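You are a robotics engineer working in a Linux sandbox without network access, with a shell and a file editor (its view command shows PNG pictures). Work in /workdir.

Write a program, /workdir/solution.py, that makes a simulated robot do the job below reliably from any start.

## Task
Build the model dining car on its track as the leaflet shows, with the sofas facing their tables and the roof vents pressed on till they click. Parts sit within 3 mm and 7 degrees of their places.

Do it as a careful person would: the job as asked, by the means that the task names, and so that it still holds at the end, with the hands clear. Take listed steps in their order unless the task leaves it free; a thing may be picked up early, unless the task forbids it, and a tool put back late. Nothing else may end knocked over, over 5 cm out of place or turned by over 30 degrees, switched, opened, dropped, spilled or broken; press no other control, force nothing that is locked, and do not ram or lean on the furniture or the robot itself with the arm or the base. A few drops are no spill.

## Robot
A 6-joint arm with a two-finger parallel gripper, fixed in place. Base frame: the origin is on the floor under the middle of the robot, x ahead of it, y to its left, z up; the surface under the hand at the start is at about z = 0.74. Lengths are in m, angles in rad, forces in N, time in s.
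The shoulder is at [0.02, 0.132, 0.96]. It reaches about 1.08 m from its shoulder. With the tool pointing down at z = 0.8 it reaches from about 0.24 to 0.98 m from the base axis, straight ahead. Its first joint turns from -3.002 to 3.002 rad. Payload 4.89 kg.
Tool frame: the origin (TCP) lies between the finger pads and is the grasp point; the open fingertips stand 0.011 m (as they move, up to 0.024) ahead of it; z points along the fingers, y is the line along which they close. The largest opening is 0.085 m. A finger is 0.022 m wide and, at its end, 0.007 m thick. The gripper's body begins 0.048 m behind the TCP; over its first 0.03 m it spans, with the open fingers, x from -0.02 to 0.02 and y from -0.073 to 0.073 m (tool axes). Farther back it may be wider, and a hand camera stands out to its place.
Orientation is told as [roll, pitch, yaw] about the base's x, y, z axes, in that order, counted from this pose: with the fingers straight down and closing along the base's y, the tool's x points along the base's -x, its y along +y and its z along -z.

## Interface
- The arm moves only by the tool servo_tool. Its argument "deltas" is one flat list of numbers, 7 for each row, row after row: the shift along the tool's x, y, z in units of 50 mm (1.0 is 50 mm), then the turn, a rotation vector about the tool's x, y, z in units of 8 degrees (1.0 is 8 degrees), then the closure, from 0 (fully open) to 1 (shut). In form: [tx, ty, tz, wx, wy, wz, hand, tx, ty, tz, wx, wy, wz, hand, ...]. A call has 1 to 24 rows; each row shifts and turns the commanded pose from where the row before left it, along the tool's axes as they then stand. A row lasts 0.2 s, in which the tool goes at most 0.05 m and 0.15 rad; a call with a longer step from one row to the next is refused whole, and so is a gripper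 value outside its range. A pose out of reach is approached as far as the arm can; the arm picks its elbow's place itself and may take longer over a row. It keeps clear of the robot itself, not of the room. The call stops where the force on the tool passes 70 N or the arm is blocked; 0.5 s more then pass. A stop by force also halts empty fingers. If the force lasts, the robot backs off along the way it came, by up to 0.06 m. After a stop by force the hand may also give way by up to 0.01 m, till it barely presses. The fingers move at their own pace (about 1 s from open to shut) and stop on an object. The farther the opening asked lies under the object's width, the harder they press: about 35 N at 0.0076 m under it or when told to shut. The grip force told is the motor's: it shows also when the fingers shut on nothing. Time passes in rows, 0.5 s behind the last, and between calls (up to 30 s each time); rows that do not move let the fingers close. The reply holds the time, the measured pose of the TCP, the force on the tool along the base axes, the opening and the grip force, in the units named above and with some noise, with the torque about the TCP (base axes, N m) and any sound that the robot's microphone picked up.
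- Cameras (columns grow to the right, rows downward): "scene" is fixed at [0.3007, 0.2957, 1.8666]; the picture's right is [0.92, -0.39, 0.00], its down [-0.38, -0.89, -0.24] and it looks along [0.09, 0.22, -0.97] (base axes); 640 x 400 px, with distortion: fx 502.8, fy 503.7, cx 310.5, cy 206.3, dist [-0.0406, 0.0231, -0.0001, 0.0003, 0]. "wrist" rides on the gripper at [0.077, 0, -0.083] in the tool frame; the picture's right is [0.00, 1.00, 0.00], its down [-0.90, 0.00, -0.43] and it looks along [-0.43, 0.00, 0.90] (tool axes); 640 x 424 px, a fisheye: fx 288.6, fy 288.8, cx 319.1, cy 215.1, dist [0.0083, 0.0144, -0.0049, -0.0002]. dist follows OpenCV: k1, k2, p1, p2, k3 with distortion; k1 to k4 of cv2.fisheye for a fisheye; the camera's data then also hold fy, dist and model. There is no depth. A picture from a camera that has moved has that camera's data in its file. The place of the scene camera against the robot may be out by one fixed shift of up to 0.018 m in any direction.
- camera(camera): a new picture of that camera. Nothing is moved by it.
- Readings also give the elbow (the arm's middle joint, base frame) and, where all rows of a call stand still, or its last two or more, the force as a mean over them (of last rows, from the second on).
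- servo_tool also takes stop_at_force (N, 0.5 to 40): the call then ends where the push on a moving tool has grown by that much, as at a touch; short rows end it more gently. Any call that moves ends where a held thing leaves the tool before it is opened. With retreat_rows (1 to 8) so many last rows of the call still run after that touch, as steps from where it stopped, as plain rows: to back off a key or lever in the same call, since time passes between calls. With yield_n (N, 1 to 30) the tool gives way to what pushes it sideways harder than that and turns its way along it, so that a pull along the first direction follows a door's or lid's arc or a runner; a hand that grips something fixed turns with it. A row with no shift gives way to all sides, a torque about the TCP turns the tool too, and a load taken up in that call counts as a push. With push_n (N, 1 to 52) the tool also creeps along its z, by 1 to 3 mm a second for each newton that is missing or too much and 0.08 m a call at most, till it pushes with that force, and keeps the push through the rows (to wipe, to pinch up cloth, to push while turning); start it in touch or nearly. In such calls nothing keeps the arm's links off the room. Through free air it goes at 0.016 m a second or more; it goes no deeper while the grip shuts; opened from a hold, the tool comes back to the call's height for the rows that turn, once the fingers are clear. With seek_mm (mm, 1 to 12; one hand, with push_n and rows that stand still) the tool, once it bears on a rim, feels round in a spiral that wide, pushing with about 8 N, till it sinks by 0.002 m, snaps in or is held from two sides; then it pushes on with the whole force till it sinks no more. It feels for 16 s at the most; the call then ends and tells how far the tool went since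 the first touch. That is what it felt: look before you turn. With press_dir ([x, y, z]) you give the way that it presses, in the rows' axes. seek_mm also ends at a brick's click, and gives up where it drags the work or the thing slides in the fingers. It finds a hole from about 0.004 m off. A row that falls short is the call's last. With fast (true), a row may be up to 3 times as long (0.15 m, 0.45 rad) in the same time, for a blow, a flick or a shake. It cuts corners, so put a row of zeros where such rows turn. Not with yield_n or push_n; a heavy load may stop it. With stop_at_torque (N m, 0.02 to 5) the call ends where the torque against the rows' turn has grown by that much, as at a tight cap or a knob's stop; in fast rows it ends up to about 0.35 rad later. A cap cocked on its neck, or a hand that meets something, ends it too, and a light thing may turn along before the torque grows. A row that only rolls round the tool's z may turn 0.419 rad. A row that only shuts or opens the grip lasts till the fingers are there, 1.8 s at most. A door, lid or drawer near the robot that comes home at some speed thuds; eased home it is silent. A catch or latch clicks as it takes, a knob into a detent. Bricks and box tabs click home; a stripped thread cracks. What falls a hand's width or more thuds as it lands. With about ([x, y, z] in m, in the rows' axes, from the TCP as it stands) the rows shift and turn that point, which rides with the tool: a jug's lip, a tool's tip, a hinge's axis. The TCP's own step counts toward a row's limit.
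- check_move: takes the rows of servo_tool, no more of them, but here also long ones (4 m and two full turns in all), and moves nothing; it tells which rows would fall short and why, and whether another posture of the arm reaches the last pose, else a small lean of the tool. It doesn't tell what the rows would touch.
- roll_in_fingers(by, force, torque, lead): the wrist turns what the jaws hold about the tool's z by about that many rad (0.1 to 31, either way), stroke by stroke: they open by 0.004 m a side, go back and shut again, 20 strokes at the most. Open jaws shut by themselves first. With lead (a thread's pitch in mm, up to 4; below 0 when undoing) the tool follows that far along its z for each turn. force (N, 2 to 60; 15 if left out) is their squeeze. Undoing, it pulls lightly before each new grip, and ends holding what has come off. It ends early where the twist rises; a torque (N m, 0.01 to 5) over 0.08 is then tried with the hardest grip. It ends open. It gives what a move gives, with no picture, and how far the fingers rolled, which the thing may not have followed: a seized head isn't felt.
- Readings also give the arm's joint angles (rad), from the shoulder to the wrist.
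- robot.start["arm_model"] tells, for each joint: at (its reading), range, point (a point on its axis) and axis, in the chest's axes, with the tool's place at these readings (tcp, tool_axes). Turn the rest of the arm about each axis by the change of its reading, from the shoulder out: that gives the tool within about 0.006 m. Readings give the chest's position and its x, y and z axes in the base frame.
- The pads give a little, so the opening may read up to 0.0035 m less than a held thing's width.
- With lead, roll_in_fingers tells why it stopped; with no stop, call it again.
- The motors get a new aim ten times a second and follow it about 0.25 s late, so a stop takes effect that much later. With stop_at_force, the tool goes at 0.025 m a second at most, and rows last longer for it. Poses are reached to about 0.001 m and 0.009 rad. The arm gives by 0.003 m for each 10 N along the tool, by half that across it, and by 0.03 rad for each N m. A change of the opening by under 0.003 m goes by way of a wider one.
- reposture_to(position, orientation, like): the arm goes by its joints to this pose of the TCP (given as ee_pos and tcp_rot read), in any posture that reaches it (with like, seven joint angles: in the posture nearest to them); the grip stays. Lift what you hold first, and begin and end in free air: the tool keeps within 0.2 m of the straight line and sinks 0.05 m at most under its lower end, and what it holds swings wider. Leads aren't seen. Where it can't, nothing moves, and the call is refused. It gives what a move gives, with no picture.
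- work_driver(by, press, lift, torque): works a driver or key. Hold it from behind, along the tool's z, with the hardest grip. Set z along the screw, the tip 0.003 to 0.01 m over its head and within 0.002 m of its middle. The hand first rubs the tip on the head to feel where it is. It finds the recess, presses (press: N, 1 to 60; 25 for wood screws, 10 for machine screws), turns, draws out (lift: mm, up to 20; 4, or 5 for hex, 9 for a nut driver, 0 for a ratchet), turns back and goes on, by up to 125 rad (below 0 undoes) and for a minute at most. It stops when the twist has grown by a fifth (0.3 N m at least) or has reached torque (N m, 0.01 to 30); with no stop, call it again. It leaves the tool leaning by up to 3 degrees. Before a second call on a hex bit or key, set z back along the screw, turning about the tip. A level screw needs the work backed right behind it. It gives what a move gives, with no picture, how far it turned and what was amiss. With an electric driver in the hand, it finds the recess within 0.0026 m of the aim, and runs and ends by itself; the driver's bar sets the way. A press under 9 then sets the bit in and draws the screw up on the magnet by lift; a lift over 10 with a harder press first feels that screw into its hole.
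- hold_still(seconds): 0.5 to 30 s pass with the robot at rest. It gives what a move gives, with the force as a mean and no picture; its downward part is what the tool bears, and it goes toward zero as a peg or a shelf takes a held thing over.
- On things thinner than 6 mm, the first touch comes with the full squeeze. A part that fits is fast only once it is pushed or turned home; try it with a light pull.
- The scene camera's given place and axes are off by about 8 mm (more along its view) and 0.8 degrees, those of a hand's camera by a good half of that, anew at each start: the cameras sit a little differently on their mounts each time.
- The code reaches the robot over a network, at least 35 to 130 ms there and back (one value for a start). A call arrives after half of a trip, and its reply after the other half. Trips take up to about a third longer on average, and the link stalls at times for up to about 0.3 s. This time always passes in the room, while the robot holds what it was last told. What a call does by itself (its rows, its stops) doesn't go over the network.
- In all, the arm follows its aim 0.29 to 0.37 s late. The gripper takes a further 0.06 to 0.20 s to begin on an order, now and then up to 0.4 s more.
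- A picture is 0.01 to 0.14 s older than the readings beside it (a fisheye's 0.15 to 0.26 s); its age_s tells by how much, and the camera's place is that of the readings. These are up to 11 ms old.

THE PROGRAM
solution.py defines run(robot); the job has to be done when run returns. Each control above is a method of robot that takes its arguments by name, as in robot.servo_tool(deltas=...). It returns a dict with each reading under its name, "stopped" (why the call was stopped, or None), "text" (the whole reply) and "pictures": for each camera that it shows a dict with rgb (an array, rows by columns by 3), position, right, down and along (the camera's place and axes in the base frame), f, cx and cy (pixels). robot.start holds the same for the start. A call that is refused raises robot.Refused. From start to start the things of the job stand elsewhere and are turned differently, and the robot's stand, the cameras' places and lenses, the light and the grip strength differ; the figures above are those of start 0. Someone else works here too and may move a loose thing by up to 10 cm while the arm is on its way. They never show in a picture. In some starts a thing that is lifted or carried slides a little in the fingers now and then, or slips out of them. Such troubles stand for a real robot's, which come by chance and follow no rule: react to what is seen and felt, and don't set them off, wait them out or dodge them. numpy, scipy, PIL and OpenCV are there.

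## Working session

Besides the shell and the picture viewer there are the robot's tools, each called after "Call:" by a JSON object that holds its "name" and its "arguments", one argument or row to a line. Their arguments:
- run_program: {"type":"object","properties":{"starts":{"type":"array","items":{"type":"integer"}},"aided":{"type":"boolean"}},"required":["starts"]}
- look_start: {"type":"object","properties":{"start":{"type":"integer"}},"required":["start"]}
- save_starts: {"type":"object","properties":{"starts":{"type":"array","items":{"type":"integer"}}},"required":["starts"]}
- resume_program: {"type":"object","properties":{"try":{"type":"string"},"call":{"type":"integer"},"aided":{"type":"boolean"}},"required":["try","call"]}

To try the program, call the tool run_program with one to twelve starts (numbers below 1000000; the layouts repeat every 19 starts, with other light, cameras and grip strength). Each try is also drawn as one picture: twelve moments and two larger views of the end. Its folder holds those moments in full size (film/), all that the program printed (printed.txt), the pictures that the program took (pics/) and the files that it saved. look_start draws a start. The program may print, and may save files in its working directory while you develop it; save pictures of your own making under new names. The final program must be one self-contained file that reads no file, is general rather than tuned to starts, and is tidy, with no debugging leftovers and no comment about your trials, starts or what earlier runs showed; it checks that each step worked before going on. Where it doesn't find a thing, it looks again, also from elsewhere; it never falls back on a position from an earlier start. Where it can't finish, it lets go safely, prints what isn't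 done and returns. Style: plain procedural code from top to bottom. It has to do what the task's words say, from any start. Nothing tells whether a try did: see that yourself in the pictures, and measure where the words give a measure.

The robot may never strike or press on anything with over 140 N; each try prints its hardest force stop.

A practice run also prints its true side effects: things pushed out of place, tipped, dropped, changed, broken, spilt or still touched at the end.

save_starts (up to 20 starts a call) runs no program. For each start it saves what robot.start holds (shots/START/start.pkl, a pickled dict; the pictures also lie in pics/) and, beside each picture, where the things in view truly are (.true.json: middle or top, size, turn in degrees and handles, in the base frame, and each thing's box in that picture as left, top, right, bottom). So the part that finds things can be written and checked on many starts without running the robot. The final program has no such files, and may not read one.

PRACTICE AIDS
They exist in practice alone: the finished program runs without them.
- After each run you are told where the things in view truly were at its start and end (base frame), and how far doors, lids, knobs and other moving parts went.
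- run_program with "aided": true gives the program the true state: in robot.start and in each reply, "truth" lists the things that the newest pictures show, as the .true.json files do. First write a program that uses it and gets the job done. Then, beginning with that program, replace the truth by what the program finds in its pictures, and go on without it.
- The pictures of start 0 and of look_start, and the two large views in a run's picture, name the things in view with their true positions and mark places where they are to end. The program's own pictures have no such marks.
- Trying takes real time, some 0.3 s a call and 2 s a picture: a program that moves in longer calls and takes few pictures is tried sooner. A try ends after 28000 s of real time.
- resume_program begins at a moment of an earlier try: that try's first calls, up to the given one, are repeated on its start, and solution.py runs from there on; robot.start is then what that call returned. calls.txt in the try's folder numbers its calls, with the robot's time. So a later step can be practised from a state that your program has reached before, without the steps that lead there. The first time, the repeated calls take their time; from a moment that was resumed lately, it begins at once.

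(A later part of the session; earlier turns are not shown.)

View /tmp/a.png

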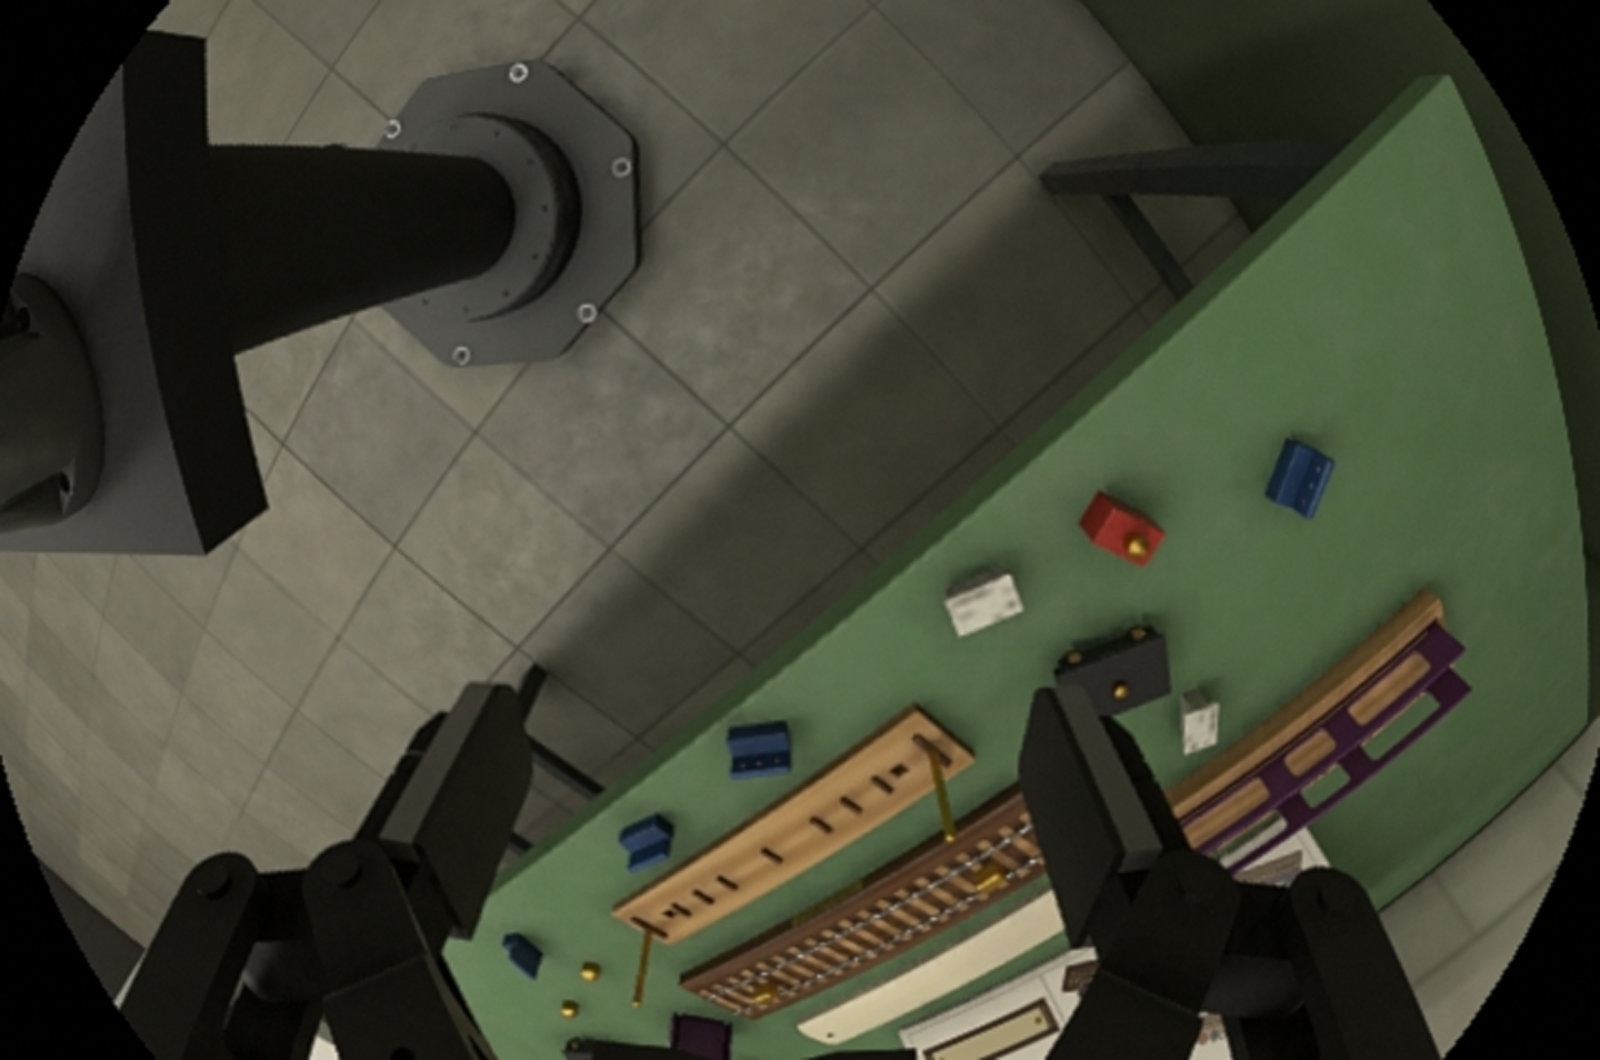

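```bash
mkdir -p /workdir/dev && cd /workdir/dev && cat > cam.py <<'EOF'
import numpy as np, cv2, json, pickle
from scipy.spatial.transform import Rotation as Rot
np.set_printoptions(precision=4,suppress=True,linewidth=200)
def load(path):
    path=path.replace('.png','').replace('.json','')
    c=json.load(open(path+'.json')); c['rgb']=cv2.imread(path+'.png')[:,:,::-1].copy()
    return c
def Rc(c):
    M=np.array([c['right'],c['down'],c['along']],float).T
    u,_,vt=np.linalg.svd(M); return u@vt
def proj(c,P):
    P=np.atleast_2d(P); q=(P-np.array(c['position']))@Rc(c); k=c['dist']
    if c['model']=='fisheye':
        r=np.hypot(q[:,0],q[:,1])+1e-12; t=np.arctan2(r,q[:,2]); t2=t*t
        d=t*(1+t2*(k[0]+t2*(k[1]+t2*(k[2]+t2*k[3]))))/r
        x,y=q[:,0]*d,q[:,1]*d
    else:
        a,b=q[:,0]/q[:,2],q[:,1]/q[:,2]; r2=a*a+b*b; g=1+r2*(k[0]+r2*(k[1]+r2*k[4]))
        x=a*g+2*k[2]*a*b+k[3]*(r2+2*a*a); y=b*g+k[2]*(r2+2*b*b)+2*k[3]*a*b
    return np.c_[c['f']*x+c['cx'],c['fy']*y+c['cy']]
def rays(c,uv):
    uv=np.atleast_2d(uv).astype(float); k=c['dist']
    x=(uv[:,0]-c['cx'])/c['f']; y=(uv[:,1]-c['cy'])/c['fy']
    if c['model']=='fisheye':
        d=np.hypot(x,y)+1e-12; t=d.copy()
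        for _ in range(10):
            t2=t*t; t=d/(1+t2*(k[0]+t2*(k[1]+t2*(k[2]+t2*k[3]))))
        q=np.c_[x/d*np.sin(t),y/d*np.sin(t),np.cos(t)]
    else:
        a,b=x.copy(),y.copy()
        for _ in range(10):
            r2=a*a+b*b; g=1+r2*(k[0]+r2*(k[1]+r2*k[4]))
            a,b=(x-2*k[2]*a*b-k[3]*(r2+2*a*a))/g,(y-k[2]*(r2+2*b*b)-2*k[3]*a*b)/g
        q=np.c_[a,b,np.ones_like(a)]; q/=np.linalg.norm(q,axis=1)[:,None]
    return q@Rc(c).T
def onz(c,uv,z):
    d=rays(c,uv); o=np.array(c['position']); return o+d*((z-o[2])/d[:,2])[:,None]
def pinhole(c,target,half,size=700,up=None):
    """virtual pinhole view centred on a 3D target; half = half width (m) at the target"""
    o=np.array(c['position']); a=np.array(target)-o; D=np.linalg.norm(a); a/=D
    dn=np.array(c['down']) if up is None else -np.array(up,float); r=np.cross(dn,a); r/=np.linalg.norm(r); dn=np.cross(a,r)
    g=np.linspace(-half,half,size); X,Y=np.meshgrid(g,g)
    P=np.array(target)+X[...,None]*r+Y[...,None]*dn
    uv=proj(c,P.reshape(-1,3)).reshape(size,size,2).astype(np.float32)
    return cv2.remap(c['rgb'],uv[...,0],uv[...,1],cv2.INTER_CUBIC)
def save(n,rgb): cv2.imwrite(n,np.ascontiguousarray(rgb[:,:,::-1]))
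EOF
python3 -c "
from cam import *
c=load('../shots/0/pics/000_scene')
print(onz(c,np.array([[688,260],[1110,370]])/2.5,0.745))
print(onz(c,np.array([[750,518],[987,609]])/2.5,0.76))
for z in (0.9,0.95,1.0,1.05): print(onz(c,np.array([[1233,79]])/2.5,z))
print(onz(c,np.array([[1335,644],[1034,420]])/2.5,0.75))
print(onz(c,np.array([[127,522],[1205,148],[1599,290]])/2.5,0.74))
"
```

```text
[[0.43   0.8139 0.745 ]
 [0.7549 0.5523 0.745 ]]
[[0.3842 0.5506 0.76  ]
 [0.5458 0.3907 0.76  ]]
[[0.9139 0.7146 0.9   ]]
[[0.8822 0.693  0.95  ]]
[[0.8505 0.6713 1.    ]]
[[0.8187 0.6496 1.05  ]]
[[0.8225 0.2388 0.75  ]
 [0.665  0.535  0.75  ]]
[[-0.1488  0.7802  0.74  ]
 [ 0.9519  0.726   0.74  ]
 [ 1.2378  0.439   0.74  ]]
```

```bash
cd /workdir/dev && cat > xlib.py <<'EOF'
import numpy as np, pickle, cv2
from scipy.spatial.transform import Rotation as Rot
np.set_printoptions(precision=4,suppress=True,linewidth=200)
R0=np.diag([-1.,1,-1])
S={}
def Rrpy(r): return Rot.from_euler('xyz',r).as_matrix()@R0
def note(r):
    S['r']=r; S['p']=np.array(r['ee_pos']); S['R']=Rrpy(r['tcp_rot']); return r
def rows(p0,Ra,p1,Rb,g,step=0.04,turn=0.12,n=None):
    w=Rot.from_matrix(Ra.T@Rb).as_rotvec()
    if n is None: n=int(max(1,np.ceil(np.linalg.norm(p1-p0)/step),np.ceil(np.linalg.norm(w)/turn)))
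    out=[]; R=Ra.copy(); dR=Rot.from_rotvec(w/n).as_matrix()
    for i in range(n):
        out.append([*(R.T@(p1-p0)/n/0.05),*(w/n/np.radians(8)),g]); R=R@dR
    return out
def go(robot,p,R=None,g=None,step=0.04,turn=0.12,still=0,**kw):
    if R is None: R=S['R']
    if g is None: g=S.get('g',0.)
    S['g']=g
    rr=rows(S['p'],S['R'],np.array(p,float),R,g,step,turn)+[[0]*6+[g]]*still
    for i in range(0,len(rr),24):
        r=note(robot.servo_tool(deltas=[float(x) for row in rr[i:i+24] for x in row],**kw))
        if r['stopped']: print('STOP',r['stopped']); break
    return r
def Ryaw(yaw,tilt=0.):
    return Rot.from_euler('yz',[-tilt,yaw]).as_matrix()@R0
def view(robot,target,dist,yaw,tilt=0.,off=0.):
    """camera looks at target from dist; off: angle of the target above the optical axis"""
    R=Ryaw(yaw,tilt); a=np.radians(25.45)-off
    d=R@np.array([-np.sin(a),0,np.cos(a)])
    cam=np.array(target)-d*dist
    return cam-R@np.array([0.077,0,-0.083]),R
def snap(robot,name,cam='wrist'):
    r=note(robot.camera(camera=cam))
    d=dict(r['pictures'][cam]); d['ee_pos']=r['ee_pos']; d['tcp_rot']=r['tcp_rot']; d['truth']=r.get('truth'); d['gap']=r['finger_gap']; d['joints']=r['joint angles']
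    pickle.dump(d,open(name+'.pkl','wb')); return d
EOF
cat > x1.py <<'EOF'
def run(robot):
    note(robot.start)
    yaw=np.arctan2(0.779,0.627)
    r=go(robot,[0.42,0.45,1.05],Ryaw(yaw))
    print(r['text']); print(r.keys(), r['pictures'].keys())
    r=go(robot,S['p'],S['R']); print(r['text'])
    r=robot.camera(camera='wrist'); print(r['text'])
    u=np.array([0.779,-0.627,0]); v=np.array([0.627*0.5,0.779*0.5,0.866]); c=np.array([0.640,0.742,0.872])
    k=0
    for b in (0.07,-0.01,-0.09):
        for a in ((-0.15,-0.05,0.05,0.15) if k!=4 else (0.15,0.05,-0.05,-0.15)):
            p,R=view(robot,c+a*u+b*v,0.155,yaw,np.radians(35 if b>-0.05 else 25),0.)
            r=go(robot,p,R,still=1); print(k,p,S['p'],r['tcp_rot'],r['joint angles'],r['clock'])
            snap(robot,f'leaf{k}'); k+=1
    go(robot,[0.45,0.45,1.05],Ryaw(yaw))
EOF
cat xlib.py x1.py > ../solution.py
```

```text
(no output)
```

Call:
{"name": "run_program", "arguments": {
  "starts": [0],
  "aided": true
}}

```text
start 0: the program crashed; ended at 7 s after 5 calls; force stops 0; side effects: none; picture: runs/003_start0/film.png
truly, at the start (base frame, m): bogie middle [0.188, 0.695, 0.755], turned 7.0 degrees; bogie middle [0.856, 0.302, 0.755], turned -71.0 degrees; carriage floor middle [0.405, 0.365, 0.781], turned 146.0 degrees; model sofa middle [0.309, 0.634, 0.754], turned -124.0 degrees; model sofa middle [0.286, 0.58, 0.754], turned 147.0 degrees; model sofa middle [0.622, 0.254, 0.754], turned -11.0 degrees; model sofa middle [0.657, 0.317, 0.754], turned 159.0 degrees; model table middle [0.378, 0.847, 0.75], turned -158.0 degrees; model table middle [0.251, 0.534, 0.75], turned 142.0 degrees; model counter middle [0.065, 0.66, 0.759], turned 31.0 degrees; carriage end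 middle [0.598, 0.154, 0.765], turned 78.0 degrees; carriage end middle [0.7, 0.21, 0.765], turned 175.0 degrees; window wall middle [0.304, 0.757, 0.771], turned -45.0 degrees; window wall middle [0.339, 0.792, 0.771], turned -45.0 degrees; carriage roof middle [0.559, 0.544, 0.748], turned -44.0 degrees; roof vent middle [0.673, 0.536, 0.747], turned -158.0 degrees
truly, at the end (base frame, m): bogie middle [0.188, 0.695, 0.755], turned 7.0 degrees; bogie middle [0.856, 0.302, 0.755], turned -71.0 degrees; carriage floor middle [0.405, 0.365, 0.781], turned 146.0 degrees; model sofa middle [0.309, 0.634, 0.754], turned -124.0 degrees; model sofa middle [0.286, 0.58, 0.754], turned 147.0 degrees; model sofa middle [0.622, 0.254, 0.754], turned -11.0 degrees; model sofa middle [0.657, 0.317, 0.754], turned 159.0 degrees; model table middle [0.378, 0.847, 0.75], turned -158.0 degrees; model table middle [0.251, 0.534, 0.75], turned 142.0 degrees; model counter middle [0.065, 0.66, 0.759], turned 31.0 degrees; carriage end middle [0.598, 0.154, 0.765], turned 78.0 degrees; carriage end middle [0.7, 0.21, 0.765], turned 175.0 degrees; window wall middle [0.304, 0.757, 0.771], turned -45.0 degrees; window wall middle [0.339, 0.792, 0.771], turned -45.0 degrees; carriage roof middle [0.559, 0.544, 0.748], turned -44.0 degrees; roof vent middle [0.673, 0.536, 0.747], turned -158.0 degrees
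clock: 2.4
ee_pos: [0.4198, 0.4508, 1.0507]
tcp_rot: [-0.002, 0.001, 0.892]
wrist_force: [0.6, 1.0, -0.2]
moment: [-0.04, 0.03, 0.02]
finger_gap: 0.0851
grasp_force: 0.0
joint angles: [0.663, 0.187, 0.0, 1.602, 1.787, 1.573, -0.229]
elbow: [0.1182, 0.0515, 1.3786]
joints allow a turn about the tool's z of: [3.142, -2.793]
chest position: [0.0001, 0.0001, 0.96]
chest axes: [[1.0, 0.0001, -0.0001], [-0.0001, 1.0, 0.0], [0.0001, 0.0, 1.0]]
dict_keys(['stopped', 'text', 'clock', 'ee_pos', 'tcp_rot', 'wrist_force', 'moment', 'finger_gap', 'grasp_force', 'joint angles', 'elbow', "joints allow a turn about the tool's z of", 'chest position', 'chest axes', 'truth', 'pictures']) dict_keys([])
clock: 3.3
ee_pos: [0.42, 0.4504, 1.0509]
tcp_rot: [-0.002, -0.003, 0.892]
wrist_force: [-0.1, -0.3, -0.2]
mean force: [0.21, -0.12, 0.1]
moment: [0.01, 0.02, 0.04]
finger_gap: 0.0851
grasp_force: 0.1
joint angles: [0.661, 0.183, 0.0, 1.607, 1.794, 1.571, -0.23]
elbow: [0.1178, 0.0536, 1.3775]
joints allow a turn about the tool's z of: [3.142, -2.793]
chest position: [0.0001, 0.0001, 0.96]
chest axes: [[1.0, 0.0, 0.0], [0.0, 1.0, 0.0], [0.0, 0.0, 1.0]]
taken
0 [0.5299 0.8445 0.9852] [0.5285 0.8461 0.985 ] [0.002, -0.606, 0.89] [0.932, 0.979, 0.0, 0.77, 2.354, 1.593, 0.035] 6.6
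Traceback (most recent call last):
  File "solution.py", line 50, in run
    snap(robot,f'leaf{k}'); k+=1
    ~~~~^^^^^^^^^^^^^^^^^^
  File "solution.py", line 34, in snap
    r=note(robot.camera(camera=cam))
  File "solution.py", line 8, in note
    S['r']=r; S['p']=np.array(r['ee_pos']); S['R']=Rrpy(r['tcp_rot']); return r
                              ~^^^^^^^^^^
KeyError: 'ee_pos'
```

```bash
cd /workdir/dev && python3 - <<'EOF'
s=open('xlib.py').read()
s=s.replace("r=note(robot.camera(camera=cam))\n    d=dict(r['pictures'][cam]); d['ee_pos']=r['ee_pos']; d['tcp_rot']=r['tcp_rot']; d['truth']=r.get('truth');","q=robot.camera(camera=cam); r=S['r']\n    d=dict(q['pictures'][cam]); d['ee_pos']=r['ee_pos']; d['tcp_rot']=r['tcp_rot']; d['truth']=q.get('truth');")
open('xlib.py','w').write(s)
EOF
cat > x1.py <<'EOF'
def run(robot):
    note(robot.start)
    yaw=np.arctan2(0.779,0.627)
    r=go(robot,[0.42,0.45,1.05],Ryaw(yaw))
    u=np.array([0.779,-0.627,0]); v=np.array([0.627*0.5,0.779*0.5,0.866]); c=np.array([0.640,0.742,0.872])
    k=0
    for b in (0.07,-0.01,-0.09):
        for a in ((-0.15,-0.05,0.05,0.15) if k!=4 else (0.15,0.05,-0.05,-0.15)):
            p,R=view(robot,c+a*u+b*v,0.155,yaw,np.radians(35 if b>-0.05 else 25),0.)
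            r=go(robot,p,R,still=1); print(k,p,S['p'],r['tcp_rot'],r['joint angles'],r['clock'])
            snap(robot,f'leaf{k}'); k+=1
    go(robot,[0.45,0.45,1.0],Ryaw(yaw))
    def orbit(name,t,dist,yaws,tilt):
        for j,y in enumerate(yaws):
            p,R=view(robot,t,dist,np.radians(y),np.radians(tilt),np.radians(5))
            go(robot,[*S['p'][:2],0.93]); go(robot,[*p[:2],0.93],R); r=go(robot,p,R,still=1)
            print(name,j,p,S['p']-p,Rot.from_matrix(S['R']@R.T).as_rotvec(),r['joint angles'],r['clock'])
            snap(robot,f'{name}{j}')
    orbit('bogie',[0.188,0.695,0.755],0.15,[7,52,97],25)
    orbit('bogieT',[0.188,0.695,0.755],0.15,[97],-15)
    orbit('counter',[0.065,0.66,0.755],0.15,[31,121],20)
    orbit('sofa',[0.309,0.634,0.755],0.15,[56,146],20)
    orbit('table',[0.251,0.534,0.755],0.15,[142,52],20)
    orbit('end',[0.598,0.154,0.765],0.15,[78,-12,-102],20)
    orbit('endT',[0.598,0.154,0.765],0.15,[-12],-20)
    orbit('end2',[0.7,0.21,0.765],0.15,[-5,40],20)
    go(robot,[0.45,0.25,1.0])
EOF
cat xlib.py x1.py > ../solution.py
```

```text
(no output)
```

Call:
{"name": "run_program", "arguments": {
  "starts": [0],
  "aided": true
}}

```text
start 0: the program ran to its end; ended at 125 s after 91 calls; force stops 0; side effects: none; picture: runs/004_start0/film.png
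truly, at the start (base frame, m): bogie middle [0.188, 0.695, 0.755], turned 7.0 degrees; bogie middle [0.856, 0.302, 0.755], turned -71.0 degrees; carriage floor middle [0.405, 0.365, 0.781], turned 146.0 degrees; model sofa middle [0.309, 0.634, 0.754], turned -124.0 degrees; model sofa middle [0.286, 0.58, 0.754], turned 147.0 degrees; model sofa middle [0.622, 0.254, 0.754], turned -11.0 degrees; model sofa middle [0.657, 0.317, 0.754], turned 159.0 degrees; model table middle [0.378, 0.847, 0.75], turned -158.0 degrees; model table middle [0.251, 0.534, 0.75], turned 142.0 degrees; model counter middle [0.065, 0.66, 0.759], turned 31.0 degrees; carriage end middle [0.598, 0.154, 0.765], turned 78.0 degrees; carriage end middle [0.7, 0.21, 0.765], turned 175.0 degrees; window wall middle [0.304, 0.757, 0.771], turned -45.0 degrees; window wall middle [0.339, 0.792, 0.771], turned -45.0 degrees; carriage roof middle [0.559, 0.544, 0.748], turned -44.0 degrees; roof vent middle [0.673, 0.536, 0.747], turned -158.0 degrees
truly, at the end (base frame, m): bogie middle [0.188, 0.695, 0.755], turned 7.0 degrees; bogie middle [0.856, 0.302, 0.755], turned -71.0 degrees; carriage floor middle [0.405, 0.365, 0.781], turned 146.0 degrees; model sofa middle [0.309, 0.634, 0.754], turned -124.0 degrees; model sofa middle [0.286, 0.58, 0.754], turned 147.0 degrees; model sofa middle [0.622, 0.254, 0.754], turned -11.0 degrees; model sofa middle [0.657, 0.317, 0.754], turned 159.0 degrees; model table middle [0.378, 0.847, 0.75], turned -158.0 degrees; model table middle [0.251, 0.534, 0.75], turned 142.0 degrees; model counter middle [0.065, 0.66, 0.759], turned 31.0 degrees; carriage end middle [0.598, 0.154, 0.765], turned 78.0 degrees; carriage end middle [0.7, 0.21, 0.765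], turned 175.0 degrees; window wall middle [0.304, 0.757, 0.771], turned -45.0 degrees; window wall middle [0.339, 0.792, 0.771], turned -45.0 degrees; carriage roof middle [0.559, 0.544, 0.748], turned -44.0 degrees; roof vent middle [0.673, 0.536, 0.747], turned -158.0 degrees
] [0.002, -0.438, 0.892] [0.801, 0.922, 0.0, 1.159, 2.517, 1.531, -0.082] 20.7
10 [0.6415 0.6642 0.8501] [0.6443 0.6637 0.852 ] [0.002, -0.429, 0.894] [0.672, 0.915, 0.0, 1.155, 2.491, 1.478, -0.202] 22.4
11 [0.7194 0.6015 0.8501] [0.7175 0.6036 0.8507] [-0.005, -0.44, 0.897] [0.553, 0.934, 0.0, 1.126, 2.478, 1.433, -0.312] 25.0
bogie 0 [0.186  0.6948 0.8175] [-0.0006 -0.0011  0.0006] [-0.0004  0.0033  0.0038] [1.337, 0.709, 0.0, 1.59, 2.461, 1.976, 1.178] 34.0
bogie 1 [0.1867 0.6934 0.8175] [-0.0009 -0.0001  0.0012] [ 0.0025  0.0038 -0.0045] [1.248, 0.651, 0.0, 1.794, 2.859, 1.71, 0.316] 39.1
bogie 2 [0.1882 0.693  0.8175] [-0.001   0.002   0.0002] [-0.0003 -0.      0.    ] [1.117, 0.634, 0.0, 1.817, 2.822, 1.339, -0.532] 44.3
bogieT 0 [0.1833 0.7334 0.8042] [ 0.0007  0.0017 -0.    ] [ 0.0013  0.0041 -0.    ] [1.258, 0.918, 0.0, 1.063, 1.744, 1.677, -0.424] 49.5
counter 0 [0.0679 0.6618 0.8175] [-0.001   0.0002 -0.0004] [-0.0022 -0.0036  0.0006] [1.459, 0.607, 0.0, 1.78, 2.606, 1.848, 0.887] 55.6
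counter 1 [0.0632 0.6629 0.8175] [-0.     -0.0001 -0.0017] [ 0.0007  0.0026 -0.0062] [1.265, 0.565, 0.0, 1.874, 2.677, 1.311, -0.81] 62.2
sofa 0 [0.3109 0.6368 0.8175] [-0.0001 -0.0032 -0.0017] [-0.0028 -0.0004  0.0049] [0.998, 0.602, 0.0, 1.843, 2.793, 1.578, 0.014] 68.2
sofa 1 [0.3062 0.6359 0.8175] [ 0.0011  0.0008 -0.0015] [0.0012 0.0051 0.0035] [0.876, 0.648, 0.0, 1.621, 2.229, 1.22, -1.682] 74.7
table 0 [0.2483 0.5361 0.8175] [ 0.0014 -0.0002 -0.0004] [-0.0042  0.0007 -0.    ] [0.84, 0.433, 0.0, 2.004, 2.409, 1.223, -1.641] 79.1
table 1 [0.2531 0.5367 0.8175] [-0.0008  0.0007 -0.001 ] [-0.0013  0.0034  0.0011] [1.004, 0.433, 0.0, 2.166, 2.943, 1.602, 0.091] 85.6
end 0 [0.5987 0.1574 0.8275] [ 0.0012 -0.0011  0.0013] [-0.0034 -0.006  -0.0007] [-0.113, 0.384, 0.0, 2.065, 2.491, 1.225, -1.468] 92.0
end 1 [0.6014 0.1533 0.8275] [-0.0023 -0.0004 -0.0011] [ 0.0019 -0.0003 -0.0029] [0.077, 0.4, 0.0, 2.176, 2.911, 1.667, 0.274] 98.6
end 2 [0.5973 0.1506 0.8275] [-0.0009 -0.002  -0.0005] [-0.0035  0.0026  0.0025] [0.169, 0.487, 0.0, 1.834, 2.189, 1.897, 1.969] 105.2
endT 0 [0.6399 0.1451 0.8107] [ 0.0003  0.0004 -0.0006] [ 0.0018 -0.0005  0.0008] [-0.009, 0.63, 0.0, 1.574, 1.861, 1.503, 0.187] 112.1
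end2 0 [0.7034 0.2097 0.8275] [-0.0002  0.0003 -0.0005] [-0.0003 -0.0039 -0.0017] [0.145, 0.581, 0.0, 1.841, 2.765, 1.651, 0.22] 117.1
end2 1 [0.7026 0.2122 0.8275] [-0.0012  0.0014  0.0018] [-0.      0.0001 -0.0011] [0.045, 0.56, 0.0, 1.847, 2.688, 1.361, -0.621] 122.3
```

```bash
cd /workdir/dev; ls ../runs/004_start0 ../runs/004_start0/pics | head -120; head -20 ../runs/004_start0/calls.txt | cut -c1-250
```

```text
../runs/004_start0:
bogie0.pkl
bogie1.pkl
bogie2.pkl
bogieT0.pkl
calls.txt
counter0.pkl
counter1.pkl
end0.pkl
end1.pkl
end2.pkl
end20.pkl
end21.pkl
endT0.pkl
film
film.png
leaf0.pkl
leaf1.pkl
leaf10.pkl
leaf11.pkl
leaf2.pkl
leaf3.pkl
leaf4.pkl
leaf5.pkl
leaf6.pkl
leaf7.pkl
leaf8.pkl
leaf9.pkl
pics
printed.txt
sofa0.pkl
sofa1.pkl
solution.py
table0.pkl
table1.pkl

../runs/004_start0/pics:
000_scene.json
000_scene.png
000_wrist.json
000_wrist.png
004_wrist.json
004_wrist.png
006_wrist.json
006_wrist.png
008_wrist.json
008_wrist.png
011_wrist.json
011_wrist.png
013_wrist.json
013_wrist.png
015_wrist.json
015_wrist.png
017_wrist.json
017_wrist.png
020_wrist.json
020_wrist.png
022_wrist.json
022_wrist.png
024_wrist.json
024_wrist.png
027_wrist.json
027_wrist.png
029_wrist.json
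029_wrist.png
036_wrist.json
036_wrist.png
041_wrist.json
041_wrist.png
046_wrist.json
046_wrist.png
051_wrist.json
051_wrist.png
056_wrist.json
056_wrist.png
061_wrist.json
061_wrist.png
066_wrist.json
066_wrist.png
071_wrist.json
071_wrist.png
075_wrist.json
075_wrist.png
081_wrist.json
081_wrist.png
086_wrist.json
086_wrist.png
091_wrist.json
091_wrist.png
096_wrist.json
096_wrist.png
101_wrist.json
101_wrist.png
105_wrist.json
105_wrist.png
110_wrist.json
110_wrist.png
1 2.4 s servo_tool
2 5.6 s servo_tool
3 5.7 s camera
4 7.4 s servo_tool
5 7.5 s camera
6 9.1 s servo_tool
7 9.2 s camera
8 10.8 s servo_tool
9 10.9 s camera
10 12.2 s servo_tool
11 12.4 s camera
12 13.9 s servo_tool
13 14.1 s camera
14 15.7 s servo_tool
15 15.8 s camera
16 17.6 s servo_tool
17 17.7 s camera
18 19.1 s servo_tool
19 19.2 s camera
20 20.7 s servo_tool
```

```bash
cd /workdir/dev; cat > leafmos.py <<'EOF'
from cam import *
u=np.array([0.779,-0.627,0]); v=np.array([0.627*0.5,0.779*0.5,0.866]); c0=np.array([0.640,0.742,0.872])
res=0.00023
A,B=np.meshgrid(np.arange(-0.215,0.215,res),np.arange(0.12,-0.155,-res))
P=c0+A[...,None]*u+B[...,None]*v
best=np.full(A.shape,1e9); out=np.zeros(A.shape+(3,),np.uint8)
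for k in range(12):
    c=pickle.load(open(f'../runs/004_start0/leaf{k}.pkl','rb'))
    uv=proj(c,P.reshape(-1,3)).reshape(A.shape+(2,)).astype(np.float32)
    im=cv2.remap(c['rgb'],uv[...,0],uv[...,1],cv2.INTER_LANCZOS4)
    d=np.hypot(uv[...,0]-320,uv[...,1]-215)
    m=d<best; out[m]=im[m]; best[m]=d[m]
save('/tmp/a.png',out)
EOF
python3 leafmos.py
```

```text
(no output)
```

View /tmp/a.png

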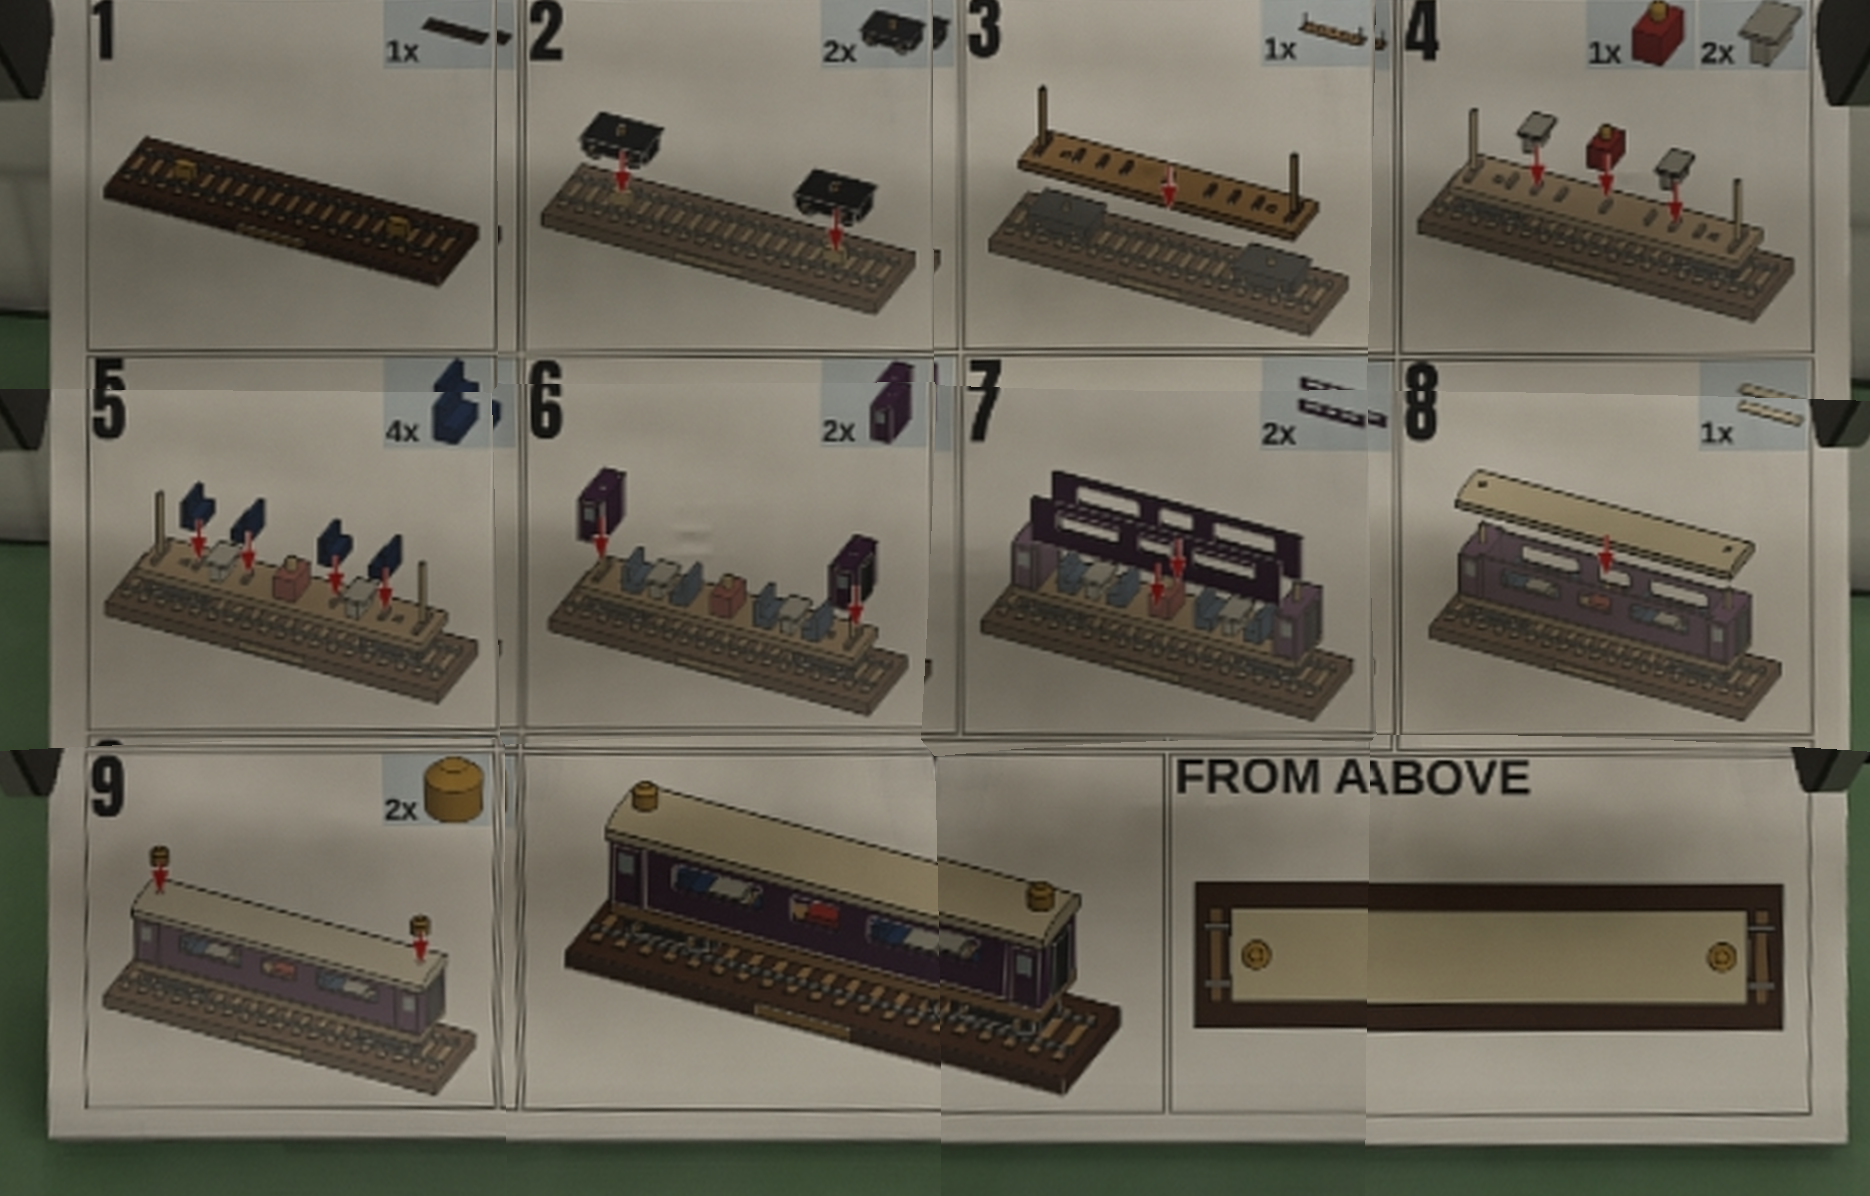

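```bash
cd /workdir/dev; cat > v1.py <<'EOF'
from cam import *
import sys
T={'bogie':[0.188,0.695,0.755],'counter':[0.065,0.66,0.757],'sofa':[0.309,0.634,0.755],'table':[0.251,0.534,0.752],'end':[0.598,0.154,0.765],'end2':[0.7,0.21,0.765]}
def tile(n,t,h,size=600,g=0.6):
    c=pickle.load(open(f'../runs/004_start0/{n}.pkl','rb'))
    im=pinhole(c,T[t],h,size,up=[0,0,1] if 'T' not in n else None)
    im=(255*(im/255.)**g).astype(np.uint8)
    cv2.putText(im,n,(5,20),0,0.6,(255,255,0),1); return im
a=[tile('bogie0','bogie',.045),tile('bogie1','bogie',.045),tile('bogie2','bogie',.045),tile('bogieT0','bogie',.045),tile('counter0','counter',.03),tile('counter1','counter',.03)]
save('/tmp/a.png',np.vstack([np.hstack(a[:3]),np.hstack(a[3:])]))
a=[tile('end0','end',.045),tile('end1','end',.045),tile('end2','end',.045),tile('endT0','end',.045),tile('end20','end2',.045),tile('end21','end2',.045)]
save('/tmp/b.png',np.vstack([np.hstack(a[:3]),np.hstack(a[3:])]))
a=[tile('sofa0','sofa',.03),tile('sofa1','sofa',.03),tile('table0','table',.03),tile('table1','table',.03)]
save('/tmp/c.png',np.vstack([np.hstack(a[:2]),np.hstack(a[2:])]))
EOF
python3 v1.py
```

```text
(no output)
```

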